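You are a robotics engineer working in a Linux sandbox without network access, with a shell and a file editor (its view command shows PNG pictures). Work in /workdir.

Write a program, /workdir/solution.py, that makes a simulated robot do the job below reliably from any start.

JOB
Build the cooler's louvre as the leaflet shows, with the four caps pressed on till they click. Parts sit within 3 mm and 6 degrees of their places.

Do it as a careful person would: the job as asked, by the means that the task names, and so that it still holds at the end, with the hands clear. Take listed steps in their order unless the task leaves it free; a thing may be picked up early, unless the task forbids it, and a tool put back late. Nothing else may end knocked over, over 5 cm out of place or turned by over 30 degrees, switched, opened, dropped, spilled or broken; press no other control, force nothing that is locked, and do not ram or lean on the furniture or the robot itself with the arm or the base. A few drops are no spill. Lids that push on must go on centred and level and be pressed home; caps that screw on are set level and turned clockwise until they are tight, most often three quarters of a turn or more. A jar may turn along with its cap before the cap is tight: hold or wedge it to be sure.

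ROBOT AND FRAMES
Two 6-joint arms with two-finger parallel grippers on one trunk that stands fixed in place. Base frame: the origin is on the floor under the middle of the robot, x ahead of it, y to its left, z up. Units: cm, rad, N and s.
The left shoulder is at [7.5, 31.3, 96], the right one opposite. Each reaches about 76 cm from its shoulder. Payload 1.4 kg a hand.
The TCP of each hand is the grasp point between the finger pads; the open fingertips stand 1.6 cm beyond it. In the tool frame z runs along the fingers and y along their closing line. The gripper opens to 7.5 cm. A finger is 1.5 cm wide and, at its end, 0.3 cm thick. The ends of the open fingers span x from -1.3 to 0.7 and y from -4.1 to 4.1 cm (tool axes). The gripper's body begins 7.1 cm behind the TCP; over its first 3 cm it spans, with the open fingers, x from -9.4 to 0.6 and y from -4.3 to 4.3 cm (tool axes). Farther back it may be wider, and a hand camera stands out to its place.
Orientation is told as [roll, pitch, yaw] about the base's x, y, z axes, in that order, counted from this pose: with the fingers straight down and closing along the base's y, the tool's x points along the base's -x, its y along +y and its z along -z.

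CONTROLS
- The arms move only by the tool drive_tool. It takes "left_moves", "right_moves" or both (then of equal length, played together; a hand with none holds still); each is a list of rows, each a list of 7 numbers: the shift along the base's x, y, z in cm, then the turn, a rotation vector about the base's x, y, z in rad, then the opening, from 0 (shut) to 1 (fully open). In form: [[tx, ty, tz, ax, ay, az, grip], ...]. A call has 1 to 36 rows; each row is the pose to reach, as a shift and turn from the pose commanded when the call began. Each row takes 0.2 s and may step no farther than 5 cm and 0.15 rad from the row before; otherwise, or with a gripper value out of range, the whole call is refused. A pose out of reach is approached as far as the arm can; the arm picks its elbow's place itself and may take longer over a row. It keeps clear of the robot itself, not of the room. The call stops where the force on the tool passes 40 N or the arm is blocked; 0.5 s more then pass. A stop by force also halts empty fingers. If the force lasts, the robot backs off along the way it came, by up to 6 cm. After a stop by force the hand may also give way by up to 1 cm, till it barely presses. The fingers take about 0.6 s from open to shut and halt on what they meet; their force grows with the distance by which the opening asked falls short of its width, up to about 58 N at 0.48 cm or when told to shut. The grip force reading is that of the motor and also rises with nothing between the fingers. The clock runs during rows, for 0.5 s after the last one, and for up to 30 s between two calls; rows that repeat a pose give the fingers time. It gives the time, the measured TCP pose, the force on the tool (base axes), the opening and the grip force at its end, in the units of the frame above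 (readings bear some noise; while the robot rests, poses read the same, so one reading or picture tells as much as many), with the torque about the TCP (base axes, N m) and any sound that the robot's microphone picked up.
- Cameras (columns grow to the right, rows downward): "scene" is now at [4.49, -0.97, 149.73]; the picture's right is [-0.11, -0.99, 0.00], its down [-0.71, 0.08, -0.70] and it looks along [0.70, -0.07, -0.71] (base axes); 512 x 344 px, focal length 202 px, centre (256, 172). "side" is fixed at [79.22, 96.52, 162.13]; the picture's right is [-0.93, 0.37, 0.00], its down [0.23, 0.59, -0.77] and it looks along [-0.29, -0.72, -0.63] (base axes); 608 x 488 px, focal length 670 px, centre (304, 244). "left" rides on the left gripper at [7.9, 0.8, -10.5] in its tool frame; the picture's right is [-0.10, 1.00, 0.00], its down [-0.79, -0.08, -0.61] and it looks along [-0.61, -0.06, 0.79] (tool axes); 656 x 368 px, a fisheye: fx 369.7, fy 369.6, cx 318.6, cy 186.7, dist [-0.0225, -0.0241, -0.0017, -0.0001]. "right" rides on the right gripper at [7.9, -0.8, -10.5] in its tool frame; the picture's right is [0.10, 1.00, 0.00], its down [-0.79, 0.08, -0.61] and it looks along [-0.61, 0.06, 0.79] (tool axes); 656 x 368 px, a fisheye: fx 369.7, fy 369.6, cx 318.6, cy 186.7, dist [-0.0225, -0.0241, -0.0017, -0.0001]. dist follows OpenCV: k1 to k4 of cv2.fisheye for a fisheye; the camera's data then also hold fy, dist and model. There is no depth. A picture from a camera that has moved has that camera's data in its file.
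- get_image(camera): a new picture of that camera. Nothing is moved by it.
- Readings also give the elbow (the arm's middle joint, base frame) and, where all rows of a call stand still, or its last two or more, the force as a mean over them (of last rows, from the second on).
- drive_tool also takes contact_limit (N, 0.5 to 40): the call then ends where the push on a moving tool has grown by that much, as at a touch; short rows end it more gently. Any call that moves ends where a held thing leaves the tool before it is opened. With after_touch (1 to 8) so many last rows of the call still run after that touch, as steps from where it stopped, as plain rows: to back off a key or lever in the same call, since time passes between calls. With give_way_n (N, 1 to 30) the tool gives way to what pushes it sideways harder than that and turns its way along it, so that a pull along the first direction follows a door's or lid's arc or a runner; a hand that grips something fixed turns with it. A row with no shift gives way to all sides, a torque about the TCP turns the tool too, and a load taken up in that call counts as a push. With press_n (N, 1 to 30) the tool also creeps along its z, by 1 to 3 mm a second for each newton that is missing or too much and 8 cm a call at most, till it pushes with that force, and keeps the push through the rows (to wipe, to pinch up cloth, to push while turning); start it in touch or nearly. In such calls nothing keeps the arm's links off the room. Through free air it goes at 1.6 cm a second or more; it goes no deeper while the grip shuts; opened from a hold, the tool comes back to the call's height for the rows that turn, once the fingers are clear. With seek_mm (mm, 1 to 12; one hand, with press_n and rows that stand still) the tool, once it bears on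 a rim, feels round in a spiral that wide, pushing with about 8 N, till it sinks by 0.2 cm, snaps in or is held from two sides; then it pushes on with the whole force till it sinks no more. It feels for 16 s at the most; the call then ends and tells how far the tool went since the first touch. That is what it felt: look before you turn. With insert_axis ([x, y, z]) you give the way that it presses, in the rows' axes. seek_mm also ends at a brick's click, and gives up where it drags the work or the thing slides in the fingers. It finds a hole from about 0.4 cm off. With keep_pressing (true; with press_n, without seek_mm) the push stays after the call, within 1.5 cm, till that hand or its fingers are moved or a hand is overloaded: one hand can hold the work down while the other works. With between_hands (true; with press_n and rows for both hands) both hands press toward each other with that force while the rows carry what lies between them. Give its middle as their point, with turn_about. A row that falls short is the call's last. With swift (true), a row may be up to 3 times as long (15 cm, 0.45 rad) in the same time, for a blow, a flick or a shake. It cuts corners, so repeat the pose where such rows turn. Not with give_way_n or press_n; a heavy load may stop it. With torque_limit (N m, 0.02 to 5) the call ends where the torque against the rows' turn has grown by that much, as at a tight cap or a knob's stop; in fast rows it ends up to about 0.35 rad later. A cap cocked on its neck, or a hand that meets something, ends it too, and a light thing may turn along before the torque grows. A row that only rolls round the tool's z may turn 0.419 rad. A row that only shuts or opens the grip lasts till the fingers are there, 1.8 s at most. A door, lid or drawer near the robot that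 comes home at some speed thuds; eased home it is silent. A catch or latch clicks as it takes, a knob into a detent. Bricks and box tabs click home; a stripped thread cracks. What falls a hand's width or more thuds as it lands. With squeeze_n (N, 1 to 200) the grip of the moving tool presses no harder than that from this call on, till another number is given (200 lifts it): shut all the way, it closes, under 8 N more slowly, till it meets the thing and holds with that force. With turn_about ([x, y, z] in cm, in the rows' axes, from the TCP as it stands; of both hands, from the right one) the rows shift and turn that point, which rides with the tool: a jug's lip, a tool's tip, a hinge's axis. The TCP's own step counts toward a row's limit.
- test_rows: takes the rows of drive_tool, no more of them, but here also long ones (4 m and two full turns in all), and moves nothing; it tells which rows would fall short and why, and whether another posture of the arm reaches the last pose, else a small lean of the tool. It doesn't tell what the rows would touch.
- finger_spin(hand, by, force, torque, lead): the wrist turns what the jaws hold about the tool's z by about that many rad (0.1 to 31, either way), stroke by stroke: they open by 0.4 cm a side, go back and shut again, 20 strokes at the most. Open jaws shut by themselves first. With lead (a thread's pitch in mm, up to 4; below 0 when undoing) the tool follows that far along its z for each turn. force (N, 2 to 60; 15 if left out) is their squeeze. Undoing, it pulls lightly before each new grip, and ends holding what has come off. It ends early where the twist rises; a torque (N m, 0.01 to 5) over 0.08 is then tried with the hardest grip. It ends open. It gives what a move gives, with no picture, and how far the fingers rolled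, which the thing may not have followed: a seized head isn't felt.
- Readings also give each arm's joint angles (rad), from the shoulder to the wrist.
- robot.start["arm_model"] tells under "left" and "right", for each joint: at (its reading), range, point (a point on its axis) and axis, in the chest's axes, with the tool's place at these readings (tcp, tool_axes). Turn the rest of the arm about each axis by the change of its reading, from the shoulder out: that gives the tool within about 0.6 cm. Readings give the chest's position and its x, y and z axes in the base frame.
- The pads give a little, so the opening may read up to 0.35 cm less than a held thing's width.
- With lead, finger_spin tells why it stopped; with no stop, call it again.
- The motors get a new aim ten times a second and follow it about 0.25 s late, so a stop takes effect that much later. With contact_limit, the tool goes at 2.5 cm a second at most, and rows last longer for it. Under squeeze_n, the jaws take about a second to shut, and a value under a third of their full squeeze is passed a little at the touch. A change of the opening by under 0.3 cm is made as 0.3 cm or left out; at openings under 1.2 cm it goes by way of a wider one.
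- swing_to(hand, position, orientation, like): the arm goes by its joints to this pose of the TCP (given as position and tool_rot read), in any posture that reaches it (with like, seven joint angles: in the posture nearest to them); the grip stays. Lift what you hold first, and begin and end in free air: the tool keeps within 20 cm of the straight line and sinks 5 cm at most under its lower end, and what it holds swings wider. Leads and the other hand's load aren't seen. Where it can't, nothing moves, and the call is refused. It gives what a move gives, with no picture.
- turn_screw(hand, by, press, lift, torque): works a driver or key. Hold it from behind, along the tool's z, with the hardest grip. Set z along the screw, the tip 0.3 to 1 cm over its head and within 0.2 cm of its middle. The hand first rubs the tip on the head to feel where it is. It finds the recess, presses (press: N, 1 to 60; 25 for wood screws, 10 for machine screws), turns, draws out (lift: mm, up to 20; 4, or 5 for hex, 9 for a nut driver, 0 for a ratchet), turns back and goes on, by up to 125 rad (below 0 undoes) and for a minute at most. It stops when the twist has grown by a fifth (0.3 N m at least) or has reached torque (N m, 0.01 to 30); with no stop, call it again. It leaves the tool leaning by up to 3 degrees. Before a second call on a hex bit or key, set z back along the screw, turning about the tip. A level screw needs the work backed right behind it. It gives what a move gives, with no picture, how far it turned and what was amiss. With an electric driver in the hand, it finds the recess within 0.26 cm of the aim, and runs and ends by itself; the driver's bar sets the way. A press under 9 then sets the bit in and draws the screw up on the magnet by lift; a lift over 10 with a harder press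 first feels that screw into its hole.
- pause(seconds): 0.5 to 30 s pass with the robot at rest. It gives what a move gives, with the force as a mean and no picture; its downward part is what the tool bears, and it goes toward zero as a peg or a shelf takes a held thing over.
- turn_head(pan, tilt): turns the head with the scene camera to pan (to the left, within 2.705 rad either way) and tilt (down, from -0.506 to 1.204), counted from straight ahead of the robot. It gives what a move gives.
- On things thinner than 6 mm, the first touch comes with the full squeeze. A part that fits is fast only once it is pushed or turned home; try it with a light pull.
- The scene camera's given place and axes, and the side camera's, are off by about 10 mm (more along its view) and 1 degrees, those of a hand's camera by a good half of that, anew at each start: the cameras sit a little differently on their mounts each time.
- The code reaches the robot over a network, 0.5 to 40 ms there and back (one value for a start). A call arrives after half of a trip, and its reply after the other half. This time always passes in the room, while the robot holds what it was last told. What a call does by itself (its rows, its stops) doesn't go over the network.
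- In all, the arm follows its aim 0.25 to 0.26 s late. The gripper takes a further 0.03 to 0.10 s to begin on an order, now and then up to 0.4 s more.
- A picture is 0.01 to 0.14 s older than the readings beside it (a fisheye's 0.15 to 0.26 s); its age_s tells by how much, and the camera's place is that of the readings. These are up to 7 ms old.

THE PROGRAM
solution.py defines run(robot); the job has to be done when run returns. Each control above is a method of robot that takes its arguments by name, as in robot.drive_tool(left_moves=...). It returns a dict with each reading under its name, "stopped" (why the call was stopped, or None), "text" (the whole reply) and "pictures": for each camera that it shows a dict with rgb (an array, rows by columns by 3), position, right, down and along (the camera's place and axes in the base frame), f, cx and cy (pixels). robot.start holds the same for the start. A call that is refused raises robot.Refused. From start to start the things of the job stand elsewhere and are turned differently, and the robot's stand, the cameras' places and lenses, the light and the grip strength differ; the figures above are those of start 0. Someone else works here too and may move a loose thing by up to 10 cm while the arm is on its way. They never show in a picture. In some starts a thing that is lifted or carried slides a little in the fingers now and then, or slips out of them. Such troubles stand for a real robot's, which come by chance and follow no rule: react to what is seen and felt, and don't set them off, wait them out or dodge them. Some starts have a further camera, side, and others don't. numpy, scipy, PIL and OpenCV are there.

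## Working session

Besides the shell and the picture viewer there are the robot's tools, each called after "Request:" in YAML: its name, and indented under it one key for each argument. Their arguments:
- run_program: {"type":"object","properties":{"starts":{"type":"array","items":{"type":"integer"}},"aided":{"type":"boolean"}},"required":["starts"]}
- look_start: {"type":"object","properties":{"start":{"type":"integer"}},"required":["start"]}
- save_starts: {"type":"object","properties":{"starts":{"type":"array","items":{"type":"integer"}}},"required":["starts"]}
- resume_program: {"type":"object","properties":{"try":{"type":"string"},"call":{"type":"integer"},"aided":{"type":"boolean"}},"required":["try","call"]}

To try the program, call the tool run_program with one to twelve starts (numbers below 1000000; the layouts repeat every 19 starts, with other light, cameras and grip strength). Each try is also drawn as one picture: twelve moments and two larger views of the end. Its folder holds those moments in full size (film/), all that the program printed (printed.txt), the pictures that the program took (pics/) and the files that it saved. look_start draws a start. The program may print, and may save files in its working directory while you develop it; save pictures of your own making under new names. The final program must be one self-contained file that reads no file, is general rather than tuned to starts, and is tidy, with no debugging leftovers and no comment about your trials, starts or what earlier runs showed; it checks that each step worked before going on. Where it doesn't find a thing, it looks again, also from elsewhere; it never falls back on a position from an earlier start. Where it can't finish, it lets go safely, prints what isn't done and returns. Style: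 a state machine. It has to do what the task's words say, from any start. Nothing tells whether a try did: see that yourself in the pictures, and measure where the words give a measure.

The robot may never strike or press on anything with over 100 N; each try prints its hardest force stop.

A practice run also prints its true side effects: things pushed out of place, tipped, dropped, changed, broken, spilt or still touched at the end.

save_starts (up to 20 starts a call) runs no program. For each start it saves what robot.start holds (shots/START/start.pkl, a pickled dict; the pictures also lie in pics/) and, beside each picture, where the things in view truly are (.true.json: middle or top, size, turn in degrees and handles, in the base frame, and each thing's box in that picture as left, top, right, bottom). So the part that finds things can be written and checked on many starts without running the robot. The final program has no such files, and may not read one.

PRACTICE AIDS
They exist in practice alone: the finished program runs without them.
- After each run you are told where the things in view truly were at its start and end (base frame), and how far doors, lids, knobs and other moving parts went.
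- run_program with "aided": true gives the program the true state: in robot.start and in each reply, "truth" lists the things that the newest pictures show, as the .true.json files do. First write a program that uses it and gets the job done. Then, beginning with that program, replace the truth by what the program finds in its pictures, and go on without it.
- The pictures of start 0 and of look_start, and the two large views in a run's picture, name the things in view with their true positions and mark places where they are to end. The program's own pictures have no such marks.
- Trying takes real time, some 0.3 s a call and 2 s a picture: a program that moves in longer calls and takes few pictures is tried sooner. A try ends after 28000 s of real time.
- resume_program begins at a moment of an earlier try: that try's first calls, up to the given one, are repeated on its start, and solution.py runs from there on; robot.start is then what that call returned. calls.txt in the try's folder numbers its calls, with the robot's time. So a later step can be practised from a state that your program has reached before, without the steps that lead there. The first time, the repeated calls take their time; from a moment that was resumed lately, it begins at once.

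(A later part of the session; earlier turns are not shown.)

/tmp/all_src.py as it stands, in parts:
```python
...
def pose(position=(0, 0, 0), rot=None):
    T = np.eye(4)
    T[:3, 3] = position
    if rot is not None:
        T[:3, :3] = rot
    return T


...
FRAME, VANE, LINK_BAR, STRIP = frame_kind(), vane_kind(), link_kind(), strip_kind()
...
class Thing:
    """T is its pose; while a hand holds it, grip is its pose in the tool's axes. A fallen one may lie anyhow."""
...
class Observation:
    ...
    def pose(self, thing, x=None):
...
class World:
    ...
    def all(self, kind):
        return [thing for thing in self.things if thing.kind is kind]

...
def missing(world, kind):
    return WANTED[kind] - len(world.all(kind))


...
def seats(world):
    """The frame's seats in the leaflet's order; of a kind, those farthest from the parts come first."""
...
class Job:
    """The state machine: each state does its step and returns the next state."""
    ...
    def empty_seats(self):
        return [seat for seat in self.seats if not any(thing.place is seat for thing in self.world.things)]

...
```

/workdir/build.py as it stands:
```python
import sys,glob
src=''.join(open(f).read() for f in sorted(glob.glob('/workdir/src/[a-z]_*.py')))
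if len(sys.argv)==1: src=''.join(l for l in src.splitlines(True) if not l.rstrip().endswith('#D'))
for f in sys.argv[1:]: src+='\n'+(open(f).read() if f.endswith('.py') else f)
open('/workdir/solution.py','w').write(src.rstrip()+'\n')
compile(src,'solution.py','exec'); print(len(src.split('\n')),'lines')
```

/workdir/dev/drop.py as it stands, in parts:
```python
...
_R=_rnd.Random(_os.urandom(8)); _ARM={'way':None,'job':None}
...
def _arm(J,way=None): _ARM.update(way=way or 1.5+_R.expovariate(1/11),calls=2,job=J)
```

```bash
cd /workdir && cat src/j_plan.py src/j_sweep.py
```

```text
# ---------------------------------------------------------------- keeping clear

def finger_points():
    depths = np.r_[np.arange(1.6, -2.6, -0.5), np.arange(-3.0, -6.1, -0.6)]
    backs, thicks = (np.interp(-depths, -FINGER[:, 0], FINGER[:, k]) for k in (1, 2))
    return np.vstack([np.vstack([grid(np.linspace(back, FRONT, int((FRONT - back) / (0.7 if z > -3 else 1.4)) + 2), [0, thick], [z]),
                                 grid([FRONT], np.arange(0.6, thick, 0.6), [z])])
                      for z, back, thick in zip(depths, backs, thicks)])


FINGER_POINTS = finger_points()
CARRIAGE_POINTS = np.vstack([grid([FRONT], span(4.2, 0.7), [-5.9, -6.6, -7.3, -8.0]), grid([-0.3], span(4.2, 0.7), [-5.9])])
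BODY_BALLS = np.vstack([grid(np.linspace(-8.6, -0.2, 5), np.linspace(-3.5, 3.5, 5), [-7.9, -9.4], [1.0]),
                        grid([-9.3, 0.5], [-4.2, 4.2], [-7.2], [0.2]), grid([-4.4], [0], [-12, -15, -18], [4.0]),
                        [(2.0, 0, -12.5, 1.5), (4.8, 0.4, -12.5, 1.5), (8.4, 0.8, -12.6, 1.85), (7.9, 0.8, -10.6, 1.0)]])
PARKING = (-25, 27, 99, 0)
FAR = 4.0                               # distances beyond this are all alike
EASY, HARD = 2.5, 4.0                   # costs of a grip


def hand_balls(hand, width, loaded=False):
    """Balls (middle and radius, in the tool's axes) that make up a hand, and its load."""
    points = [(FINGER_POINTS + EY * width / 2) * [1, s, 1] for s in SIDES] + [CARRIAGE_POINTS]
    if loaded and hand.load:
        points.append(apply(hand.load.grip, hand.load.kind.skin))
    body = BODY_BALLS * [1, 1 if hand.side == "left" else -1, 1, 1]
    return np.vstack([body, np.pad(np.vstack(points), ((0, 0), (0, 1)))])


def clearance(world, tools, balls, skip=(), sunk=0.0):
    """For each pose of the tool, the least distance from its balls to the table (as if sunk) and what stands on it."""
    points, radii = apply(tools, balls[:, :3]), balls[:, 3]
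    apart = np.minimum(points[..., 2] - world.table + sunk, world.bench.off_leaflet(points, world.table))
    for thing in world.things:
        if not thing.hand and thing not in skip:
            local, hull = apply(inv(thing.T), points), thing.kind.hull
            near = np.maximum(hull[0] - local, local - hull[-1]).max(-1) - radii < FAR
            if near.any():
                apart[near] = np.minimum(apart[near], thing.kind.distance(local[near]))
    return np.minimum((apart - radii).min(-1), FAR)


def arm_balls(hand, joints, width):
    """Middles and radii of balls along a whole arm, for each row of joints."""
    balls = hand_balls(hand, width, True)
    balls = np.vstack([balls[:len(BODY_BALLS)], balls[len(BODY_BALLS)::5]])
    bones = hand.model.bones(hand.side, joints)
    along = np.concatenate([np.linspace(bones[:, k], bones[:, k + 1], n, axis=1) for k, n in enumerate((5, 7, 3))], 1)
    return np.concatenate([along, apply(hand.pose_at(joints), balls[:, :3])], 1), np.r_[np.full(15, 4.5), balls[:, 3]]


def arms_apart(hand, joints, width, other, other_joints):
    """For each row of joints, the distance to the other arm in any of its postures."""
    points, radii = arm_balls(hand, joints, width)
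    others, other_radii = arm_balls(other, np.atleast_2d(other_joints), other.width)
    gaps = cdist(points.reshape(-1, 3), others.reshape(-1, 3)) - np.tile(other_radii, len(others))
    return (gaps.min(1).reshape(len(joints), -1) - radii).min(1)


def lookout(hand, heading, radius, height, tilt):
    """A pose by its heading (positive toward the other arm), radius, height and outward tilt."""
    rot = about(2, heading * DEG * (1 if hand.side == "right" else -1))
    T = pose(BASES[hand.side] * [1, 1, 0] + rot @ [radius, 0, height], rot @ about(1, -tilt * DEG) @ DOWN)
    return hand.pose_at(inverse(hand.side, T)[0])


def route(world, hand, T, width):
    """Joint stations by which a hand gets to T with the most room, and by how much that room falls short."""
    def raised(T, rise, back):
        inward = unit((BASES[hand.side] - T[:3, 3]) * [1, 1, 0])
        return np.clip(hand.joints_for(shifted(T, rise * EZ + back * inward))[0], LOWEST + [0, 0, 0.3, 0.1, 0.1, 0.1], HIGHEST - 0.1)

    other, balls = world.other(hand), hand_balls(hand, width, True)
    start, goal = hand.T, hand.joints_for(T)[0]
    detours = [[]] + [[raised(end, rise, back) for end in ends]
                      for rise, back in ((4, 0), (8, 1), (13, 3), (8, 10), (16, 12)) for ends in ([T], [start], [start, T])]
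    aside = hand.joints_for(lookout(hand, *PARKING))[0]
    detours += [[aside], [raised(start, 8, 10), aside, raised(T, 8, 10)]]
    best = -np.inf, []
    for via in detours:
        stations = np.array([hand.joints, *via, goal])
        joints = np.vstack([np.linspace(a, b, int(np.abs(b - a) @ [22, 22, 14, 9, 9, 6]) + 2) for a, b in zip(stations, stations[1:])])
        tools = hand.pose_at(joints)
        room = np.min([clearance(world, tools, balls), arms_apart(hand, joints, width, other, other.joints) - 3.5,
                       off_trunk(forward(hand.side, joints))], axis=0)
        wanted = [room[k] - 0.3 + 0.25 * np.linalg.norm(tools[:, :3, 3] - tools[k, :3, 3], axis=1) for k in (0, -1)]
        spare = (room - np.minimum(np.minimum(*wanted), 2.5)).min()
        if spare > best[0] + 0.05:
            best = spare, via
        if spare >= 0:
            break
    return best[1], -best[0]


# ---------------------------------------------------------------- grips

class Grip:
    """A way to hold a thing: T is the tool's pose in its axes, with the fingers' lowest point at `tip`.

    width: the width held; opening: the opening on the way there; release: how high over its seat it is let go;
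    way: the tool's shift, in its own axes, for each cm that it rises from the grip, at a slant from the vertical;
    dip: how much lower it aims as the fingers shut; lying: the thing's pose in the axes in which all this is told."""

    def __init__(self, tip, yaw, lean, tilt, width, opening, cost, release=0.0, slant=0.0, dip=0.0, lying=np.eye(4)):
        rot = about(1, -tilt * DEG) @ DOWN
        ends = np.array([(FRONT, 0, 1.6), (-0.6, 0, 1.6), (-1.3, 0, 1.3)]) @ rot.T
        place = [-(rot @ [tilt / 85, 0, 1.6])[0], 0, -ends[:, 2].min()]
        self.T = inv(lying) @ pose(tip, about(2, yaw * DEG) @ about(0, lean * DEG)) @ pose(place, rot)
        self.width, self.opening, self.cost = width, opening, cost
        self.release, self.lean, self.dip = release, lean, dip
        self.way = self.T[:3, :3].T @ about(2, yaw * DEG) @ [0, -np.tan(slant * DEG), 1]


def turns(count):
    return np.array([level((0, 0, 0), 2 * np.pi * k / count) for k in range(count)])


def leaning_cap_grip(lean, tilt):
    """For a cap at the end of the arm's reach: one fingertip on the table beside it, the other high on its wall."""
    sin, cos = np.sin(abs(lean) * DEG), np.cos(lean * DEG)
    opening = 1.95 * cos + 1.4 * sin + 0.35
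    tip = (0.12, -np.sign(lean) * (1.15 - opening / 2 * cos), 0.22 + opening / 2 * sin)
    return Grip(tip, 0, lean, tilt, 1.6, opening, 3 + (lean / 10) ** 2, dip=0.55)


class Handling:
    """How a kind of thing is held and set in.

    alike: the turns that leave it the same; above: how high over a grip the fingertips are free of it;
    entry: how high over its seat it is lined up; drop: how far it comes straight down to there;
    marks: its points that have to meet the seat, within the tolerance; slack: how far along it a grip may be off."""

    def __init__(self, grips, alike, above, entry, drop, marks, tolerance, slack=0.0):
        self.grips, self.alike, self.above, self.entry, self.drop = grips, alike, above, entry, drop
        self.marks, self.tolerance, self.slack = np.array(marks, float), tolerance, slack


HANDLING = {
    VANE: Handling([Grip((0, -back, 1.5), 90, 0, tilt, 0.3, 2.0, abs(tilt - 25) / 25 + abs(back - 2.6) / 2)
                    for back in (2.6, 3.6, -2.6) for tilt in range(-10, 51, 5)],
                   turns(2), 2.6, 2.7, 1.5, [(0, s * 6.6, 0) for s in SIDES], 0.06, slack=0.5),
    LINK_BAR: Handling([Grip((0, 0.2, 2.8), 90, 0, tilt, 1.9, 3.6, abs(tilt - 25) / 25) for tilt in range(-10, 51, 5)],
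                       turns(2), 2.4, 1.1, 2.6, [(s * 9.8, 0, 0) for s in SIDES], 0.04),
    STRIP: Handling([Grip((x, 0, 0.25), 0, 0, tilt, 1.4, 3.0, abs(tilt) / 40 + abs(x) / 4, 0.5)
                     for x in span(5.6, 1.4) for tilt in range(-30, 31, 10)] +
                    [Grip((x, s * 0.41, -0.09), 0, s * 35, tilt, 1.72, 2.7, 0.8 + abs(tilt) / 30 + abs(x) / 4, 1.2, s * 27, 0.15)
                     for x in span(5.6, 1.4) for s in SIDES for tilt in range(-30, 31, 10)],
                    np.vstack([turns(2), turns(2) @ pose(EZ, about(0, np.pi))]), 2.0, 2.5, 1.0, [(s * POST, 0, 0) for s in SIDES], 0.04, slack=0.2),
    CAP: Handling([Grip((0, 0, 0.45 + tilt / 250), 0, 0, tilt, 1.6, 3.2, abs(tilt - 20) / 25, 0.6)
                   for tilt in (*range(0, 50, 5), 48, 51, 54)] +
                  [leaning_cap_grip(s * lean, tilt) for s in SIDES for lean in (10, 20) for tilt in range(42, 61, 2)],
                  turns(72), 1.8, 1.5, 1.0, [(0, 0, 0)], 0.035)}


# For fallen things: further grips, and the angles from which they drop back into their right stance.
ON_SIDE, ON_FACE = pose(rot=about(0, np.pi / 2)), pose(rot=about(1, np.pi / 2))
SPARE_GRIPS = {
    VANE: [Grip((1.7, y, z), s * 90, 0, tilt, 3.4, opening, 6 + z - opening + abs(tilt - 15) / 25, dip=max(z + 0.4, 0), lying=ON_FACE)
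           for y in (2.6, -2.6) for z, opening in ((-0.7, 4.5), (0.0, 4.5), (0.1, 3.9)) for s in SIDES for tilt in (0, 15, 30, 45)],
    LINK_BAR: [Grip((0, y, -0.35), yaw, 0, tilt, 1.9, 3.6, 1 + abs(tilt) / 40, lying=ON_SIDE)
               for y, yaw, tilts in ((-3.35, -90, range(-40, 41, 5)), (-3.8, 90, range(20, 51, 10))) for tilt in tilts],
    STRIP: [Grip((x, *tip), 0, 0, tilt, width, width + 1.6, 1 + abs(tilt) / 40 + abs(x) / 4, 0.5, lying=lying)
            for tip, width, lying in (((0, 0.25), 1.4, np.eye(4)), ((-0.5, 0), 1.0, ON_SIDE))
            for x in span(11.6, 2.9) for tilt in (-20, 0, 20, 35, 50)]}
TIPPING = {VANE: (60, 95, 120), LINK_BAR: (14,), STRIP: (45,)}


class Place:
    """Where a thing can be set down: one of the frame's seats, or a spot to leave it for a while.
    Let go there, it comes to rest at the place `settled`."""

    def __init__(self, kind, T, seat=False, settled=None):
        self.kind, self.T, self.seat, self.settled = kind, T, seat, settled or self

    def tipped(self, angle):
        """The place with the thing rolled about its pins or an edge of its foot; on its side, it stays so."""
        pivot, axis = (PIN * EZ, EY) if self.kind is VANE else (-np.sign(angle) * self.kind.hull[-1, 1] * EY, EX)
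        T = self.T @ pose(pivot + (0 if self.seat else 0.2) * EZ, turn(axis * angle * DEG)) @ pose(-pivot)
        return Place(self.kind, T, self.seat, self if abs(angle) != 90 else Place(self.kind, shifted(T, -0.2 * EZ)))


def lying_at(place, things):
    return [thing for thing in things if gap(thing.T, place.T) < 2.2]


def stances(world, hand, kind, T, grips, skip, putting=None):
    """For each grip of a thing at T, to be taken or put there: the cost (inf where it can't be had) and its best turn."""
    alike = HANDLING[kind].alike
    costs = np.full((len(grips), len(alike)), np.inf)
    for grip, cost in zip(grips, costs):
        seating = putting is not None and putting.seat
        if kind is CAP and grip.lean and seating:
            continue
        tools = shifted(T @ alike @ grip.T, seating * grip.release * EZ)
        joints, room = hand.joints_for(tools)
        room = np.minimum(room, hand.joints_for(shifted(tools, 5 * EZ))[1] + 0.3)
        reaching = 2 * ramp(room, 3.0, 0.4) ** 2 + 4 * ramp(room, 0.7, 0.15) + 0.3 * (joints[:, 4:] ** 2).sum(1)
        able = np.nonzero(room > 0.15)[0]
        able = able[::len(able) // 20 + 1]
        if len(able):
            balls = hand_balls(hand, grip.opening if putting is None else grip.width + 0.9)
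            free = np.minimum(*(clearance(world, shifted(tools[able], rise * EZ), balls, skip) for rise in (0, 1.5)))
            cost[able] = np.where(free > 0.1, reaching[able] + 2 * ramp(free, 1.0, 0.1) ** 2, np.inf)
    return costs.min(1), alike[costs.argmin(1)]


class Move:
    """A hand takes a thing, turned by `taken` to suit the arm, with a grip, and carries it to a place."""

    def __init__(self, cost, hand, thing, grip, taken, place, sweeps=False):
        self.cost, self.hand, self.thing, self.grip, self.taken, self.place = cost, hand, thing, grip, taken, place
        self.sweeps, self.origin = sweeps, None


class Planner:
    """Finds the cheapest way to bring one of some things to a place, at once or by way of a spot."""

    def __init__(self, world, shunned, fallen=None):
        self.world, self.shunned, self.fallen, self.known = world, shunned, fallen, {}
        self.grips = {kind: handling.grips + SPARE_GRIPS.get(kind, []) * bool(fallen) for kind, handling in HANDLING.items()}

    def stances(self, hand, what, putting=False):
        """`what` is a thing or a place."""
        key = hand, what, putting
            grips = self.grips[what.kind]
            skip = lying_at(what, self.world.all(what.kind)) if putting else [what]
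            skip.append(self.fallen)
            self.known[key] = stances(self.world, hand, what.kind, what.T, grips, skip, what if putting else None)

    def costs(self, hand, kind):
        return np.array([grip.cost + 1.5 * self.shunned.count((hand, grip)) for grip in self.grips[kind]])

    def direct(self, thing, place):
        grips, moves = self.grips[thing.kind], []
        for hand in self.world.hands:
            taking, taken = self.stances(hand, thing)
            if np.isfinite(taking).any():
                costs = taking + self.stances(hand, place, True)[0] + self.costs(hand, thing.kind)
                n = np.argmin(costs)
                moves.append(Move(costs[n], hand, thing, grips[n], taken[n], place))
        return cheapest(moves)

    def by_way_of(self, things, spots, places):
        """The first of two moves."""
        moves = []
        for spot in spots:
            first = cheapest(self.direct(thing, spot) for thing in things)
            second = first and cheapest(self.direct(spot.settled, place) for place in places)
            if second:
                first.cost += second.cost + (0.3 if spot.seat else 2)
                moves.append(first)
        return cheapest(moves)

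    def sweeping(self, cap):
        """A move that takes a loose strip, to sweep a cap with, and puts it back."""
        grips, ways, moves = HANDLING[STRIP].grips, lanes(self.world, cap), []
        for strip in self.world.all(STRIP):
            for hand in self.world.hands * (not strip.seated):
                taking, taken = self.stances(hand, strip)
                stroke = best_stroke(self.world, hand, strip, cap, ways, np.array([grip.T for grip in grips]), taking + self.costs(hand, STRIP))
                if stroke:
                    moves.append(Move(stroke.cost, hand, strip, grips[stroke.hold], taken[stroke.hold], Place(STRIP, strip.T), True))
                    moves[-1].stroke = stroke  #D
        return cheapest(moves)


def cheapest(moves):
    return min((move for move in moves if move and np.isfinite(move.cost)), key=lambda move: move.cost, default=None)


def elbow_room(world, kind, T, skip=()):
    """How far a thing at T would stand from the table's edge and from all else."""
    points = apply(T, kind.skin)
    if kind is CAP:
        points = T[:3, 3] + 0.8 * (turns(16)[:, :3, 0] + EZ / 2)
    return min(on_map(world.bench.inside, points).min(), on_map(world.bench.leaflet, points).min(),
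               *(t.kind.distance(apply(inv(t.T), points)).min() for t in world.things if not t.hand and t not in skip))


def vacant(world, place, thing):
    """Whether no part but this one is in the way at a place."""
    points = apply(place.T, place.kind.skin)
    return all(other.kind.distance(apply(inv(other.T), points)).min() > 0.5
               for other in world.things if other.kind in HANDLING and other is not thing)


def rest_spots(world):
    return [Place(STRIP, rest.T @ pose([0, s * 2.7, STRIP.foot])) for rest in world.all(REST) for s in SIDES]


def table_spots(world, kind, most=14, skip=()):
    """Free places on the table between the arms, the roomiest first and well apart."""
    rooms = {}
    for x, y, yaw in grid(np.arange(32, 62, 1.5), span(36, 2), [0] if kind is CAP else np.arange(4) * np.pi / 4):
        T = world.resting(kind, (x, y), yaw)
        room = elbow_room(world, kind, T, skip)
        if room > 2.0:
            rooms[Place(kind, T)] = min(room, 5.0) - abs(y) / 15 - abs(x - 44) / 15
    spots = []
    for spot in sorted(rooms, key=rooms.get, reverse=True):
        if len(spots) < most and all(np.linalg.norm(step_of(inv(spot.T) @ s.T) * [1, 1, 1, 6, 6, 6]) > 3.5 for s in spots):
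            spots.append(spot)
    return spots


# ---------------------------------------------------------------- where to watch from

WATCH_TURNS = np.array([about(2, yaw * DEG) @ about(1, -tilt * DEG) @ about(2, roll * DEG) @ DOWN
                        for yaw, tilt, roll in grid(span(120, 15), np.arange(-20, 71, 10), span(90, 30))])
WATCH_BEARING = unit(np.array([-0.42, 0.0, 1.0]))       # in the tool's axes, between the picture's edge and the fingers


def sharpness(lines, axis, ends):
    """What cameras tell of a thing's place, by their lines of sight: much across its axis, less (ends) along it."""
    across = unit(np.cross(lines, axis))
    along = np.cross(unit(lines), across)
    outer = across[..., None] * across[..., None, :] + ends * along[..., None] * along[..., None, :]
    return outer / (lines ** 2).sum(-1)[..., None, None]


def hidden(world, hand, tool, thing):
    """Whether other things hide much of a thing from a hand's camera, with the tool at that pose."""
    eye, points = apply(tool, hand.mount[:3, 3]), apply(thing.T, thing.kind.shape.core)
    return np.any([other.kind.shape.hides(apply(inv(other.T), eye), apply(inv(other.T), points), 0.1)
                   for other in world.things if other.kind.shape and other is not thing], 0).mean() > 0.3


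def watching_pose(world, hand, points, work=None):
    """A pose from which a hand's camera sees the points well. If the other hand is to carry its load
    through the poses `work`: across that hand's line of sight, and clear of it."""
    middle, other = points.mean(0), world.other(hand)
    worker = work is not None and other
    busy = worker.joints_for(work)[0] if worker else other.joints
    tools = np.vstack([poses(middle - WATCH_TURNS @ (hand.mount[:3, 3] + distance * WATCH_BEARING), WATCH_TURNS)
                       for distance in (21, 25, 30, 36, 45, 55)] + [hand.T[None]])
    joints, room = hand.joints_for(tools)
    eyes = apply(tools, hand.mount[None, :3, 3])[:, 0]
    worth = ramp(unit(eyes - middle)[:, 2], 0.15, 0.4) * np.exp(-0.1 * (joints[:, 4:] ** 2).sum(1)) * (room > 1.0)
    hiding = [(FRAME.shape, world.frame.T)]
    if worker:
        axis = (work[0] @ worker.load.grip)[:3, :3] @ worker.load.kind.axis
        told = sharpness(middle - eyes, axis, 0.4) + sharpness(middle - apply(work[0], worker.mount[:3, 3]), axis, 0.04)
        worth /= np.sqrt(np.diagonal(np.linalg.inv(told + 1e-7 * np.eye(3)), axis1=1, axis2=2) @ [1, 1, 0.3])
        hiding += [(shape, work[0] @ pose(EY * s * worker.width / 2)) for s, shape in zip(SIDES, FINGER_SHAPES)]
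        hiding += [(CARRIAGE_SHAPE, work[0]), (BODY_SHAPE, work[0])]
    else:
        worth /= np.linalg.norm(middle - eyes, axis=1)
        hiding += [(t.kind.shape, t.T) for t in world.things
                   if t.kind in (STRIP, LINK_BAR) and t.kind.distance(apply(inv(t.T), middle[None]))[0] > 0.3]
    worth[-1] *= 1.15
    best, found, balls = 0.0, None, hand_balls(hand, FULL)
    for n in np.argsort(-worth)[:900]:
        if worth[n] <= best:
            break
        seen = apply(inv(tools[n] @ hand.mount), points)
        free = hand.first_view.free(hand.first_view.picture.project(seen)) & (seen[:, 2] > 1)
        free &= (world.bench.off_leaflet(np.linspace(eyes[n], points, 20, endpoint=False), world.table) > 0).all(0)
        for shape, place in hiding:
            free &= ~shape.hides(apply(inv(place), eyes[n]), apply(inv(place), points), 0.0)
        if worth[n] * free.mean() ** 1.5 > best and clearance(world, tools[n:n + 1], balls)[0] > 3 \
                and arms_apart(hand, joints[n:n + 1], FULL, other, busy)[0] > 8 and route(world, hand, tools[n], FULL)[1] < 0.3:
            best, found = worth[n] * free.mean() ** 1.5, tools[n]
    return found


# ---------------------------------------------------------------- sweeping a cap to where it can be taken

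RUN_IN, SKIM = 1.8, 0.35                # how far behind the cap a stroke begins, and how high over the table it goes


def plough(heading, slope, roll):
    """The pose of a sloping strip whose low end touches a cap at the origin to push it along x, and the width that pushes."""
    rot = about(2, heading * DEG) @ about(1, slope * DEG) @ about(0, roll * DEG)
    edges = grid(np.arange(13, 8, -0.1), [-0.7, 0.7], [0, 1]) @ rot.T
    floor = edges[:, 2].min() - SKIM
    low = edges[edges[:, 2] < floor + 1.5]
    return pose((-0.8 - low[:, 0].max(), -low[:, 1].mean(), -floor), rot), np.ptp(low[:, 1])


PLOUGHS, PLOUGH_WIDTHS = map(np.array, zip(*(
    (T @ end, width) for angles in (*grid([90, -90], [20, 30, 45, 60, 75], range(0, 360, 90)), *grid([0], [20, 35, 50, 70], [0, 180]))
    for T, width in [plough(*angles)] for end in turns(2))))
STRIP_BALLS = grid(span(13, 0.5), [-0.7, 0.7], [0, 1], [0])


def taking_cost(world, cap, T):
    """How hard it is for the better hand to take a cap that stands at T."""
    grips = [grip for grip in HANDLING[CAP].grips if not grip.lean][3::2]
    return min((stances(world, hand, CAP, T, grips, [cap])[0] + [grip.cost for grip in grips]).min() for hand in world.hands)


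def lanes(world, cap):
    """Straight free ways along which a cap gets to a better place: cost, start (with x along the way) and length."""
    found, wanted = [], min(elbow_room(world, CAP, cap.T, [cap]) - 0.15, 1.0)
    for heading in yaw_of(world.frame.T) + np.arange(24) * 15 * DEG:
        start, ways = level(cap.T[:3, 3], heading), []
        for length in np.arange(1.5, 20, 1.5):
            T = shifted(cap.T, length * start[:3, 0])
            if elbow_room(world, CAP, T, [cap]) < wanted or ways and min(ways)[0] < 1.3 + length / 10:
                break
            ways += [(taking_cost(world, cap, T) + length / 10, length)] * int(length > 2)
        found += [(cost, start, length) for cost, length in sorted(ways)[:2] if cost - length / 10 < EASY + 1]
    return sorted(found, key=lambda lane: lane[0])


class Stroke:
    """A strip, in the pose `plough` on a lane, pushes a cap along it by `length`; `hold` numbers the grip."""

    def __init__(self, cost, cap, lane, length, plough, hold):
        self.cost, self.cap, self.lane, self.length, self.plough, self.hold = cost, cap, lane, length, plough, hold


def best_stroke(world, hand, strip, cap, lanes, holds, costs):
    """The best stroke along one of the lanes, with the tool at one of the poses `holds` in the strip's axes."""
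    best, able, balls = None, np.nonzero(np.isfinite(costs))[0], hand_balls(hand, 1.7)
    for cost, lane, length in lanes * bool(len(able)):
        steps = np.linspace(-RUN_IN, length, int(length / 1.5) + 3)
        strips = np.array([lane @ pose(step * EX) for step in steps])[:, None] @ PLOUGHS
        free = clearance(world, strips, STRIP_BALLS, [strip, cap], FAR).min(0)
        tools = strips[:, :, None] @ holds[able]
        joints, room = hand.joints_for(np.array([shifted(tools[k], rise * EZ) for k in (0, -1) for rise in (0, LIFT)]))
        total = (3 * ramp(room, 4.0, 1.0) ** 2 + 0.3 * (joints[..., 4:] ** 2).sum(-1)).max(0) + cost + costs[able]
        total += np.linalg.norm(tools[0, ..., :3, 3] - cap.T[:3, 3], axis=-1) / 12
        total += (3 / PLOUGH_WIDTHS + 3 * ramp(free, 1.5, 0.3) ** 2)[:, None]
        total[(room.min(0) < 1.0) | (free < 0.3)[:, None]] = np.inf
        for n, k in np.transpose(np.unravel_index(np.argsort(total, axis=None)[:25], total.shape)):
            if total[n, k] >= (best.cost if best else np.inf):
                break
            apart = clearance(world, tools[:, n, k], balls, [strip]).min()
            if apart > 0.8:
                best = cheapest([best, Stroke(total[n, k] + 3 * ramp(apart, 2.5, 0.8) ** 2, cap, lane, length, PLOUGHS[n], able[k])])
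    return best
```

```bash
cd /workdir && cat src/k_skills.py
```

```text
# ---------------------------------------------------------------- skills

LOOKOUTS = [(-20, 42, 102, 25), (-5, 27, 99, 0), (15, 44, 102, 27), (28, 34, 103, 12)]
MORE_LOOKOUTS = [(45, 30, 99, 0), (28, 51, 94, 24), (-5, 50, 95, 20), (-40, 34, 103, 12)]
SQUEEZE, LIFT = 30, 4.0


def travel(world, hand, T, opening=None):
    """Takes a hand to T round what is in its way; the other arm makes room if need be."""
    via, other = [], world.other(hand)
    if hand.joints_for(T)[1] < -1.5:
        raise Trouble(f"the {hand.side} hand can't reach its place")
    if world.bench:
        width = hand.width if hand.load else max(hand.width, opening or 0)
        via, short = route(world, hand, T, width)
        near = arms_apart(hand, hand.joints_for(T)[0][None], width, other, other.joints)[0] < 6
        if (near or short > 0.5) and not other.load and not other.parked:
            park(world, other)
            via, short = route(world, hand, T, width)
        if short > 0.3: note("route short", hand.side, short)  #D
    if gap(hand.T, T) > 12:
        hand.residual = np.eye(4)
    hand.parked = False
    return hand.settle(T, via, opening)


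def park(world, hand):
    if not hand.parked:
        hand.parked = True
        hand.settle(lookout(hand, *PARKING), route(world, hand, lookout(hand, *PARKING), hand.width)[0])
        hand.residual = np.eye(4)
        if gap(hand.read, hand.aim) > 1.0:          # in free air, the arm is where it was told to be
            hand.aim, hand.lag = hand.read, np.zeros(6)


def look(world, hands, loose, wide=1.0):
    seen = Observation(world, [hand.view() for hand in hands], loose, wide=wide)
    note_look(seen)  #D
    return seen


def watch(world, hand, points, work=None):
    """Takes a hand to where it sees the points well; False if there is no such place."""
    place = watching_pose(world, hand, points, work)
    if place is not None and np.abs(change(hand.T, place)).max() > 1e-6:
        travel(world, hand, place, FULL)
    return place is not None


def locate(world, hands, thing):
    """Looks where exactly a thing lies; what it stands in has gone along with it. False if it is not seen."""
    before = thing.T
    for sigma in (np.sqrt(AT_REST.reshape(2, 3) ** 2 @ before[:3, :3] ** 2).ravel(), ASKEW):
        seen = look(world, hands, {thing: sigma})
        if seen.shows(thing):
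            break
    else:
        return False
    seen.adopt()
    if thing.kind is VANE and not thing.fallen:         # seen edge on, its lean can't be told
        thing.T = thing.T @ pose(PIN * EZ, about(1, np.arcsin(thing.T[2, 0]))) @ pose(-PIN * EZ)
    for other in world.things:
        if other is not thing and isinstance(thing.place, Thing) and thing.place in (other, other.place):
            other.T = shifted(other.T, (thing.T - before)[:3, 3] * [1, 1, 0])
    return True


def eyes_on(world, hand, thing):
    """Takes both hands to where they see a thing well; gives those that do."""
    points = apply(thing.T, thing.kind.sight_points)
    return [h for h in (hand, world.other(hand)) if watch(world, h, points)] or [hand]


def find_fallen(world, views, kind, count):
    """Up to count lost things of a kind, however they lie. The likeliest are looked at from near by, to tell which side is up."""
    def plainest(pairs):
        return sorted(pairs, key=lambda pair: -pair[0])

    middle, found, visited = kind.shape.core.mean(0), [], []
    rolls = [pose(middle, turn(kind.axis * k * np.pi / 2)) @ pose(-middle) for k in range(4)]
    for quality, thing in plainest(fit_fallen(world, best_views(world, views, kind, T, 3), kind, T) for T in fallen_guesses(world, views, kind)):
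        if quality > 0.6 and len(visited) < 3 and len(found) < count and plausible(world, thing, visited, 0.1):
            near = [hand.view() for hand in eyes_on(world, world.hands[0], thing)]
            anchor(world, near)
            near += best_views(world, views, kind, thing.T, 2)
            quality, thing = plainest(fit_fallen(world, near, kind, thing.T @ roll) for roll in rolls)[0]
            note("FALLEN", kind.name, thing.T[:3, 3], thing.T[2, :3], quality)  #D
            visited.append(thing)
            found += [thing] * int(quality > 0.72)
    return found


def take(world, move):
    """Grips a thing where it is seen to be, and lifts it."""
    hand, thing, grip, handling = move.hand, move.thing, move.grip, HANDLING[move.thing.kind]

    def grasp(rise):
        return thing.T @ grip.T @ pose(rise * grip.way)

    def off(rise):
        shift, angles = np.split(change(hand.T, grasp(rise)), 2)
        return np.r_[np.maximum(np.abs(shift @ thing.T[:3, :3]) - handling.slack * thing.kind.axis, 0), np.abs(angles)]

    thing.T = thing.T @ move.taken
    blind = thing.misses or thing.kind is CAP and hidden(world, hand, grasp(handling.above), thing)
    if blind and not locate(world, eyes_on(world, hand, thing), thing):
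        raise Lost(thing, "is not where it was")
    travel(world, hand, grasp(handling.above + 2.5), grip.opening)
    for attempt in range(7):
        seen = not (blind and thing.kind is CAP and hidden(world, hand, hand.T, thing)) and locate(world, [hand], thing)
        if not (seen or attempt):
            if not blind:
                raise Trouble(f"the {thing.kind.name} does not show under the hand")
            look(world, [hand], {}, 0.4).adopt()
        miss = off(handling.above) / (1 + attempt / 4)
        note("take", hand.side, thing.kind.name, change(hand.T, grasp(handling.above)))  #D
        if miss[:2].max() < 0.12 and miss[2] < 0.35 and miss[3:].max() < 0.02:
            hand.slide(grasp(-grip.dip))
            note("down", change(hand.T, grasp(0)), hand.force)  #D
            if np.linalg.norm(off(0)[:3]) < 0.45 + 0.05 * attempt:
                break
            hand.slide(grasp(handling.above + 1), 0.8)
        hand.home(grasp(handling.above), np.zeros((1, 3)), 0.08, 1.0)
    else:
        raise Trouble(f"the fingers can't get at the {thing.kind.name}")
    hand.grip(0.0, squeeze_n=SQUEEZE)
    note("shut", hand.width, hand.reply[hand.side + "_grip_force"], change(hand.T, grasp(0)))  #D
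    if not grip.width - min(0.45, 0.7 * grip.width) < hand.width < grip.opening - 0.35:
        hand.grip(grip.opening)
        hand.slide(grasp(handling.above + 2), 0.8)
        raise Trouble(f"the fingers missed the {thing.kind.name}")
    move.origin = Place(thing.kind, thing.T)
    thing.held_by(hand)
    thing.place, hand.clicked = None, False
    centre(thing, grip)
    hand.slide(shifted(hand.T, LIFT * EZ), 0.8)


def centre(thing, grip):
    """Reckons with the fingers' having brought the thing between them into line."""
    middle = thing.kind.hull.mean(0)
    if thing.kind is CAP and thing.hand.width < grip.width + 0.05:
        askew = np.cross(thing.grip[:3, 2], unit(thing.grip[:3, 2] * [1, 0, 1]))
        thing.grip = thing.grip @ pose(middle) @ pose(rot=turn(askew @ thing.grip[:3, :3])) @ pose(-middle)
    thing.grip = shifted(thing.grip, -EY * apply(thing.grip, middle)[1])


def check_hold(move):
    if move.hand.width < move.grip.width - min(0.6, 0.7 * move.grip.width):
        raise Lost(move.thing, "slipped out of the fingers")


def behold(world, hands, move):
    """Finds how a held thing sits in the fingers, and where."""
    thing = move.thing
    check_hold(move)
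    for scale in (1, 4):
        seen = look(world, hands, {thing: (CAP_IN_HAND if thing.kind is CAP and scale == 1 else IN_HAND) * scale}, scale ** 0.3)
        if seen.shows(thing):
            seen.adopt()
            return
    note("NOT SHOWN")  #D
    seen.adopt([])


def misses(thing, T):
    marks = HANDLING[thing.kind].marks
    return apply(thing.T, marks) - apply(T, marks)


def bring(world, move):
    """Carries a held thing over its place, with the other hand watching; gives its goal and the hands that see it."""
    hand, thing, place, handling = move.hand, move.thing, move.place, HANDLING[move.thing.kind]
    grip = copy.copy(move.grip)
    grip.T = inv(thing.grip)
    costs, turned = stances(world, hand, thing.kind, place.T, [grip], [], place)
    if not np.isfinite(costs[0]):
        turned = stances(world, hand, thing.kind, place.T, [move.grip], [], place)[1]
    goal, hands, watcher = place.T @ turned[0], [hand], world.other(hand)
    work = np.array([shifted(goal, rise * EZ) @ grip.T for rise in (handling.entry, 0, 4.2, 7)])
    travel(world, hand, work[2])
    if watch(world, watcher, apply(goal, thing.kind.sight_points) + handling.entry * EZ, work):
        hands.append(watcher)
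    behold(world, hands, move)
    return goal, hands


def sweep(world, move, stroke):
    """Pushes a cap along its lane with the end of the held strip, and looks after each stage whether it came along."""
    hand, strip, cap, along = move.hand, move.thing, stroke.cap, stroke.lane[:3, 0]

    def strip_at(ahead, rise=0.0):
        return pose(cap.T[:3, 3] + ahead * along + rise * EZ, stroke.lane[:3, :3]) @ stroke.plough

    def go(ahead, rise=0.0):
        return hand.follow(strip_at(ahead, rise) @ inv(strip.grip))

    def sees_cap(doubt):
        check_hold(move)
        seen = look(world, hands, {strip: IN_HAND, cap: AT_REST * [doubt, doubt, 1, 1, 1, 1]}, 1.5)
        seen.adopt([thing for thing in (strip, cap) if seen.shows(thing)])
        cap.T = world.resting(CAP, cap.T[:3, 3], 0.0)
        note("sweep cap", apply(inv(stroke.lane), cap.T[:3, 3]), seen.shows(cap), "tip", apply(inv(stroke.lane) @ strip.T @ inv(stroke.plough), np.zeros(3)), seen.shows(strip), hand.force)  #D
        return seen.shows(cap)

    lag, hands, watcher = hand.lag, [hand], world.other(hand)
    strips = np.array([strip_at(ahead, rise) for rise in (0, LIFT) for ahead in (-RUN_IN, stroke.length)])
    travel(world, hand, strips[2] @ inv(strip.grip))
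    points = np.vstack([apply(stroke.lane, grid(np.linspace(0, stroke.length, 4), SIDES, [0.3, 1.5])),
                        *(apply(T, STRIP.shape.core[::3]) for T in strips[:2])])
    if watch(world, watcher, points[points[:, 2] < world.table + 7], strips @ inv(strip.grip)):
        hands.append(watcher)
    for rise in (1.5, 0.0):
        sees_cap(1)
        go(-RUN_IN, rise)
    sees_cap(1)
    for stage in range(int(stroke.length / 2.5) + 2):
        ahead = min(stroke.length - (cap.T - stroke.lane)[:3, 3] @ along, 2.5)
        if ahead < 0.4 or not go(ahead):
            break
        cap.T = expected = shifted(cap.T, ahead * along)
        if sees_cap(2.5) and gap(cap.T, expected) > 1.0:
            break
    hand.follow(shifted(hand.T, 0.3 * EZ - 0.6 * along))
    hand.lag = lag
    hand.slide(shifted(hand.T, LIFT * EZ), 0.8)
    if not (sees_cap(1) or watcher not in hands or hidden(world, watcher, watcher.T, cap) or sees_cap(4)):
        raise Lost(cap, "is not where it was swept to")


def line_up(world, hands, move, T):
    """Brings a held thing to T, from above, by looking and correcting."""
    thing, handling = move.thing, HANDLING[move.thing.kind]
    tolerance = handling.tolerance if move.place.seat else 0.2
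    for attempt in range(4):
        move.hand.home(T @ inv(thing.grip), apply(thing.grip, handling.marks), tolerance, handling.drop)
        behold(world, hands, move)
        miss = np.abs(misses(thing, T)).max(0)
        note("line", thing.kind.name, step_of(inv(T) @ thing.T), thing.hand.force)  #D
        if miss[:2].max() < tolerance * (1.5 + attempt / 3) and miss[2] < 0.25:
            return


def lower(thing, T):
    """Lowers a held thing to T in short steps; False as soon as it is held up."""
    height = thing.T[2, 3] - T[2, 3]
    while height > 0:
        height = max(0.0, height - 0.95)
        thing.hand.slide(shifted(T, height * EZ) @ inv(thing.grip), 0.25)
        note("lower", height, step_of(inv(T) @ thing.T), thing.hand.force)  #D
        if misses(thing, T)[:, 2].max() > height + 0.4:
            return False
    return True


def set_in(world, hands, move, goal):
    """Lowers a held thing into its place, trying again wherever it is held up."""
    thing, handling = move.thing, HANDLING[move.thing.kind]
    release = shifted(goal, (move.grip.release if move.place.seat else -0.15) * EZ)
    for attempt in range(10):
        aside = 0.03 * max(attempt - 2, 0) * np.array([np.cos(2.4 * attempt), np.sin(2.4 * attempt), 0])
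        line_up(world, hands, move, shifted(goal, handling.entry * EZ + aside))
        lowered = lower(thing, shifted(release, aside))
        behold(world, hands, move)
        miss = np.abs(misses(thing, release)).max(0)
        note("IN" if lowered else "HELD UP", step_of(inv(goal) @ thing.T), thing.hand.force)  #D
        if miss.max() < (0.42 if move.place.seat else 1.2):
            return
    raise Trouble(f"the {thing.kind.name} does not go in")


def press_home(hand):
    """Presses down harder and harder till there is a click, then eases off the same way."""
    force = 0
    while force < 40 and not hand.clicked:
        force += 5
        hand.press(5)
        note("press", force, hand.T[:3, 3], hand.force, hand.reply.get("heard"))  #D
    hand.press(min(4 - force, 0))
    note("eased", hand.T[:3, 3], hand.force, hand.reply.get("heard"))  #D


def let_go(move):
    hand, thing = move.hand, move.thing
    thing.held_by(None)
    hand.grip(max(hand.width, move.grip.width) + 1.2)
    hand.slide(hand.T @ pose((HANDLING[thing.kind].above + 2.5) * move.grip.way), 0.8)


def put_down(world, move):
    """Lowers a held thing straight down till something bears it, and lets go."""
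    thing = move.thing
    lower(thing, shifted(thing.T, (world.table - apply(thing.T, thing.kind.hull)[:, 2].min()) * EZ))
    let_go(move)


def check_place(world, hands, thing, goal, tolerance):
    """Looks whether a thing that was let go sits at its goal; in doubt, again from other places."""
    def sits():
        rests = HANDLING[thing.kind].marks + (PIN * EZ if thing.kind is VANE else 0)
        note("LEFT", thing.kind.name, step_of(inv(goal) @ thing.T))  #D
        return (np.abs(apply(thing.T, rests) - apply(goal, rests)) < tolerance).all()

    thing.T = goal
    seen = look(world, hands, {thing: LET_GO})
    if seen.shows(thing):
        seen.adopt()
        if sits():
            return True
    if not locate(world, eyes_on(world, hands[0], thing), thing):
        raise Lost(thing, "is not where it was put")
    return sits()
```

```bash
cd /workdir && cat src/l_job.py
```

```text
# ---------------------------------------------------------------- the job

WANTED = {VANE: 8, STRIP: 2, LINK_BAR: 1, CAP: 4}
SEATED = 0.5                            # how far from its seat a part may be seen
PATIENCE = 15                           # failed steps after which the job is given up


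def tour(world, places):
    """Pictures from these places of both hands."""
    views = []
    for hand in world.hands:
        for place in places:
            travel(world, hand, lookout(hand, *place), 0.0)
            views.append(hand.view())
        travel(world, hand, lookout(hand, *PARKING))
        hand.parked = True
    return views


def peer(world):
    """Pictures of the table just behind the frame, which its far rail hides from the other places."""
    views = []
    for hand in world.hands:
        for middle in (-9, 0, 9):
            points = apply(world.frame.T, grid(middle + span(4, 2), [0], [-0.4])) + 10 * world.bench.away
            if watch(world, hand, points):
                views.append(hand.view())
        park(world, hand)
    return views


def rounds(world):
    """Pictures of the table, from more and more places."""
    yield tour(world, LOOKOUTS)
    if world.bench:
        yield peer(world)
    yield tour(world, MORE_LOOKOUTS)


def missing(world, kind):
    return WANTED[kind] - len(world.all(kind))


def place_stand(world, views):
    """Finds the stand with its vanes: at the start, or when one of them is lost because it has been moved."""
    old = world.all(STAND)
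    standing = [thing for thing in world.things + world.lost[-1:] if thing.place in old]
    if not old or world.lost[-1] in standing:
        slots = [(inv(vane.place.T) @ vane.T)[0, 3] for vane in standing] or SLOTS
        T = find_stand(world, views, slots, *old)
        if T is not None and all(gap(stand.T, T) > 1.2 for stand in old):
            stand = Thing(STAND, T)
            world.things = [thing for thing in world.things if thing not in old + standing]
            world.things += [stand] + [Thing(VANE, T @ pose([x, 0, VANE.foot]), stand) for x in slots]


def take_stock(world, views):
    """Adds the things that the pictures show and that are still missing; True if none is missing then."""
    if missing(world, VANE):
        place_stand(world, views)
    for kind in WANTED:
        lost = any(thing.kind is kind for thing in world.lost)
        for find in {VANE: [find_loose, find_fallen] * lost, CAP: [find_loose]}.get(kind, [find_fallen] * lost + [find_loose]):
            if missing(world, kind):
                world.things += find(world, views, kind, missing(world, kind))
    strips = world.all(STRIP)
    if len(strips) == 2 and not world.all(REST):
        world.things.append(Thing(REST, world.resting(REST, (strips[0].T + strips[1].T)[:3, 3] / 2, yaw_of(strips[0].T))))
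    note("found", [len(world.all(kind)) for kind in WANTED], *[f"{c.T[:2, 3]}{getattr(c, 'note', '')}" for c in world.all(CAP)])  #D
    return not any(missing(world, kind) for kind in WANTED)


def seats(world):
    """The frame's seats in the leaflet's order; of a kind, those farthest from the parts come first."""
    places = {VANE: [(x, 0, HANG) for x in SLOTS], LINK_BAR: [(0, 0, 1.75)], STRIP: [(0, s * RAIL, RAIL_TOP) for s in SIDES],
              CAP: grid([-POST, POST], [-RAIL, RAIL], [RAIL_TOP + 1.0])}
    found = []
    for kind, points in places.items():
        source = np.mean([thing.T[:3, 3] for thing in world.all(kind)] + [BASES["right"]], axis=0)
        found += sorted((Place(kind, world.frame.T @ pose(p), True) for p in points),
                        key=lambda place: -np.linalg.norm(place.T[:3, 3] - source))
    return found


class Job:
    """The state machine: each state does its step and returns the next state."""

    def __init__(self, robot):
        self.robot, self.world = robot, World(robot)
        self.seats, self.shunned = [], []
        self.move = self.goal = self.eyes = None
        self.troubles = self.strokes = self.searches = 0

    def run(self):
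        state = self.survey
        while state:
            note("STATE", state.__name__)  #D
            try:
                state = state()
            except (Trouble, self.robot.Refused, np.linalg.LinAlgError) as trouble:
                note("TROUBLE", str(trouble))  #D
                state = self.recover(trouble) if state != self.finish else self.report

    def empty_seats(self):
        return [seat for seat in self.seats if not any(thing.place is seat for thing in self.world.things)]

    # ------------------------------------------------------------ states

    def survey(self):
        """Finds the frame, the table and the parts."""
        world, views = self.world, []
        for more in rounds(world):
            for hand in world.hands * (not world.bench):
                own = [view for view in more if view.hand is hand]
                if not views:
                    hand.calibrate([hand.first_view] + own[:2])
                for view in own:
                    view.tool = hand.pose_at(view.joints)
                find_frame(world, own)
            views += more
            if world.frame:
                anchor(world, more if world.bench else views + views)
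                world.bench = Bench(world, views)
                if take_stock(world, views):
                    break
        if not world.frame:
            print("The frame was not found.")
            return self.report
        self.seats = seats(world)
        return self.choose

    def search(self):
        """Looks again for the parts that are missing."""
        views = []
        self.searches += 1
        for more in rounds(self.world):
            anchor(self.world, more)
            views += more
            if take_stock(self.world, views):
                break
        return self.choose

    def choose(self):
        """Picks the next move: fallen parts are put right and awkward caps are fetched, then the seats are filled in order."""
        world, empty, self.move = self.world, self.empty_seats(), None
        if not empty or self.troubles > PATIENCE:
            return self.finish
        planner, seat = Planner(world, self.shunned), empty[0]
        if self.searches < len(world.lost):
            return self.search
        self.move = cheapest(self.righting(thing, empty) for thing in world.things if thing.fallen)
        if not self.move and seat.kind is not CAP:
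            self.move = self.fetching(planner)
        if not self.move:
            filled = self.seats[:self.seats.index(seat)]
            things = [thing for thing in world.all(seat.kind) if thing.place not in filled]
            if seat.kind is CAP:
                things = [thing for thing in things if thing.place not in self.seats]
            things = lying_at(seat, things) or things
            self.move = cheapest(planner.direct(thing, seat) for thing in things)
            if things and (not self.move or self.move.cost > (EASY if seat.kind is VANE else 7)):
                spots = {VANE: empty[1:], STRIP: rest_spots(world)}.get(seat.kind) or table_spots(world, seat.kind)
                spots = [spot for spot in spots if spot.kind is seat.kind and vacant(world, spot, None)]
                self.move = cheapest([self.move, planner.by_way_of(things, spots, [seat])])
        if self.move:
            m = self.move; note("MOVE", m.thing.kind.name, m.hand.side, m.cost, "lean", m.grip.lean, "tilt", np.degrees(np.arcsin(-m.grip.T[2, 0])), m.thing.T[:2, 3], m.place.T[:2, 3], m.place.seat)  #D
            return self.take
        if missing(world, seat.kind) and self.searches < len(world.lost) + 2:
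            return self.search
        print(f"No {seat.kind.name} that a hand can bring to its seat was found.")
        return self.finish

    def righting(self, thing, empty):
        """A move that brings a fallen thing to its seat, else to a spot where it gets its right stance,
        else to one where it lies better for that."""
        def tipped(angles):
            places = [spot.tipped(s * angle) for spot in spots for angle in angles for s in SIDES] or spots
            return [place for place in places if vacant(world, place, thing)]

        world, kind, planner = self.world, thing.kind, Planner(self.world, self.shunned, thing)
        move = planner.direct(thing, empty[0]) if empty[0].kind is kind else None
        if move and move.cost < 7:
            return move
        own = [seat for seat in empty if seat.kind is kind]
        spots = own if kind is VANE else rest_spots(world) * (kind is STRIP) + table_spots(world, kind, 8, [thing])
        return (cheapest([move, planner.by_way_of([thing], tipped([]), own)]) or planner.by_way_of([thing], tipped(TIPPING[kind]), own)
                or kind is not VANE and planner.by_way_of([thing], tipped([90]), tipped(TIPPING[kind])))

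    def tidied(self):
        """The world as it will be once a strip that is in use has been put back."""
        world = copy.copy(self.world)
        world.things = world.things + ([Thing(STRIP, self.move.place.T)] if self.move else [])
        return world

    def awkward_caps(self, limit):
        """The loose caps whose grip would cost more than that once the other parts are in the frame,
        each with its cost as things stand, the cheapest first."""
        now, later = self.tidied(), self.tidied()
        caps = [cap for cap in now.all(CAP) if cap.place is None]
        for _ in range(2):
            later.things = [t for t in now.things if t.kind not in WANTED] + caps + [Thing(LOUVRE, now.frame.T)]
            caps = [cap for cap in caps if taking_cost(later, cap, cap.T) + 1.5 * cap.misses > limit]
        return sorted(((taking_cost(now, cap, cap.T) + 1.5 * cap.misses, cap) for cap in caps), key=lambda pair: pair[0])

    def fetching(self, planner):
        """A move that brings an awkward cap to a better place: by hand if that is safe, else with a strip.
        Where neither will do, the caps beside it are cleared away first."""
        def by_hand(cap):
            return cheapest(planner.direct(cap, spot) for spot in table_spots(world, CAP, 5))

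        def clearing(cap):
            beside = [c for c in world.all(CAP) if c.place is None and 0 < gap(c.T, cap.T) < 13]
            return cheapest(by_hand(c) for c in beside if taking_cost(world, c, c.T) + 1.5 * c.misses <= HARD)

        world, awkward = self.world, self.awkward_caps(EASY)
        move = by_hand(awkward[0][1]) if awkward and awkward[0][0] <= HARD else None
        for cost, cap in self.awkward_caps(HARD) if awkward and not move else []:
            move = move or (cost > HARD and self.strokes < 14 and planner.sweeping(cap)) or clearing(cap) or by_hand(cap)
        return move

    def take(self):
        take(self.world, self.move)
        return self.sweep if self.move.sweeps else self.carry

    def sweep(self):
        """With a strip in hand, sweeps a cap that no hand can take well."""
        world, move = self.world, self.move
        self.strokes += 1
        for cost, cap in self.awkward_caps(HARD):
            if cost > HARD and self.strokes < 16:
                ways = lanes(self.tidied(), cap)
                stroke = best_stroke(world, move.hand, move.thing, cap, ways, inv(move.thing.grip)[None], np.zeros(1))
                if stroke:
                    note("STROKE", cost, cap.T[:2, 3], stroke.cost, yaw_of(stroke.lane) / DEG, stroke.length, np.degrees(np.arcsin(abs(stroke.plough[2, 0]))))  #D
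                    cap.misses = 0
                    sweep(world, move, stroke)
                    return self.sweep
        return self.carry

    def carry(self):
        self.goal, self.eyes = bring(self.world, self.move)
        return self.set_in

    def set_in(self):
        set_in(self.world, self.eyes, self.move, self.goal)
        return self.press if self.move.place.seat and self.move.thing.kind is CAP else self.release

    def press(self):
        """Presses a cap on till it clicks; without a click, only a look can tell that it is home."""
        hand = self.move.hand
        for attempt in range(2):
            press_home(hand)
            if hand.clicked:
                return self.release
        note("NO CLICK")  #D
        behold(self.world, self.eyes, self.move)
        hand.clicked = misses(self.move.thing, self.goal)[0, 2] < 0.15
        if not hand.clicked:
            raise Trouble("the cap did not click home")
        return self.release

    def release(self):
        move = self.move
        let_go(move)
        self.goal = move.place.settled.T @ inv(move.place.T) @ self.goal
        move.thing.fallen = abs(self.goal[2, 2]) < 0.9
        if move.place.seat and move.thing.kind is CAP and not move.hand.clicked:
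            raise Trouble("the cap came loose again")
        if not check_place(self.world, self.eyes, move.thing, self.goal, SEATED if move.place.seat else np.inf):
            raise Trouble(f"the {move.thing.kind.name} does not sit in its seat")
        move.thing.place = move.place
        move.thing.T = self.goal if move.place.seat else slid(self.goal, move.thing.T)
        return self.choose

    def recover(self, trouble):
        """The state to go on with after a step has failed."""
        print(f"A step failed: {trouble}.")
        self.troubles += 1
        move = self.move
        if isinstance(trouble, Lost):
            self.world.forget(trouble.thing)
        if not move or self.troubles > 2 * PATIENCE:
            return self.choose
        if not isinstance(trouble, Lost):
            self.shunned.append((move.hand, move.grip))
            move.thing.misses += 1
        if move.hand.load and move.place is move.origin:
            return self.set_down
        return self.back_off

    def back_off(self):
        """Draws the hand up; what it still holds goes back to where it was taken."""
        move = self.move
        move.hand.slide(shifted(move.hand.T, LIFT * EZ), 0.8)
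        move.place, move.sweeps = move.origin, False
        if move.hand.load:
            return self.carry
        park(self.world, move.hand)
        return self.choose

    def set_down(self):
        """Lets go of a thing that can't be put back, on whatever lies under it."""
        move, self.move = self.move, None
        put_down(self.world, move)
        self.world.forget(move.thing)
        return self.choose

    def finish(self):
        for hand in self.world.hands * bool(self.world.bench):
            park(self.world, hand)
        return self.report

    def report(self):
        left = [seat.kind.name for seat in self.empty_seats()]
        if left or not self.seats:
            print("Not done:", ", ".join(f"{left.count(name)} x {name}" for name in dict.fromkeys(left)) or "everything")
        else:
            print("The louvre is built.")


def run(robot):
    Job(robot).run()
```

```bash
cd /workdir && cat > dev/drops_kl.py <<'EOF'
_done=[]; _H={}
_tk,_bo,_fin,_sv=Job.take,Job.back_off,Job.finish,Job.survey
def _take(J):
    s=J.empty_seats()[0]
    if s not in _done and J.move.place is s: _done.append(s); _arm(J,3+_R.expovariate(1/11))
    return _tk(J)
def _back_off(J):
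    if J.seats[0].kind is LINK_BAR: J.seats[0].T=_H['home']
    return _bo(J)
def _finish(J):
    e=J.empty_seats(); W=J.world
    if e and e[0].kind is LINK_BAR: J.seats.remove(e[0]); J.troubles=0; W.things+=[Thing(LINK_BAR,pose((0,0,0)))]*missing(W,LINK_BAR); J.searches=len(W.lost); return J.choose
    return _fin(J)
def _survey(J):
    r=_sv(J); J.seats=[s for s in J.seats if s.kind in (LINK_BAR,STRIP)]; _H['home']=J.world.all(LINK_BAR)[0].T
    return r
def _fetching(J,p): return None
for _n,_f in (('take',_take),('back_off',_back_off),('finish',_finish),('survey',_survey),('fetching',_fetching)):
    _f.__name__=_n; setattr(Job,_n,_f)
EOF
python3 build.py dev/rec.py dev/drop.py dev/drops_kl.py
```

```text
2601 lines
```

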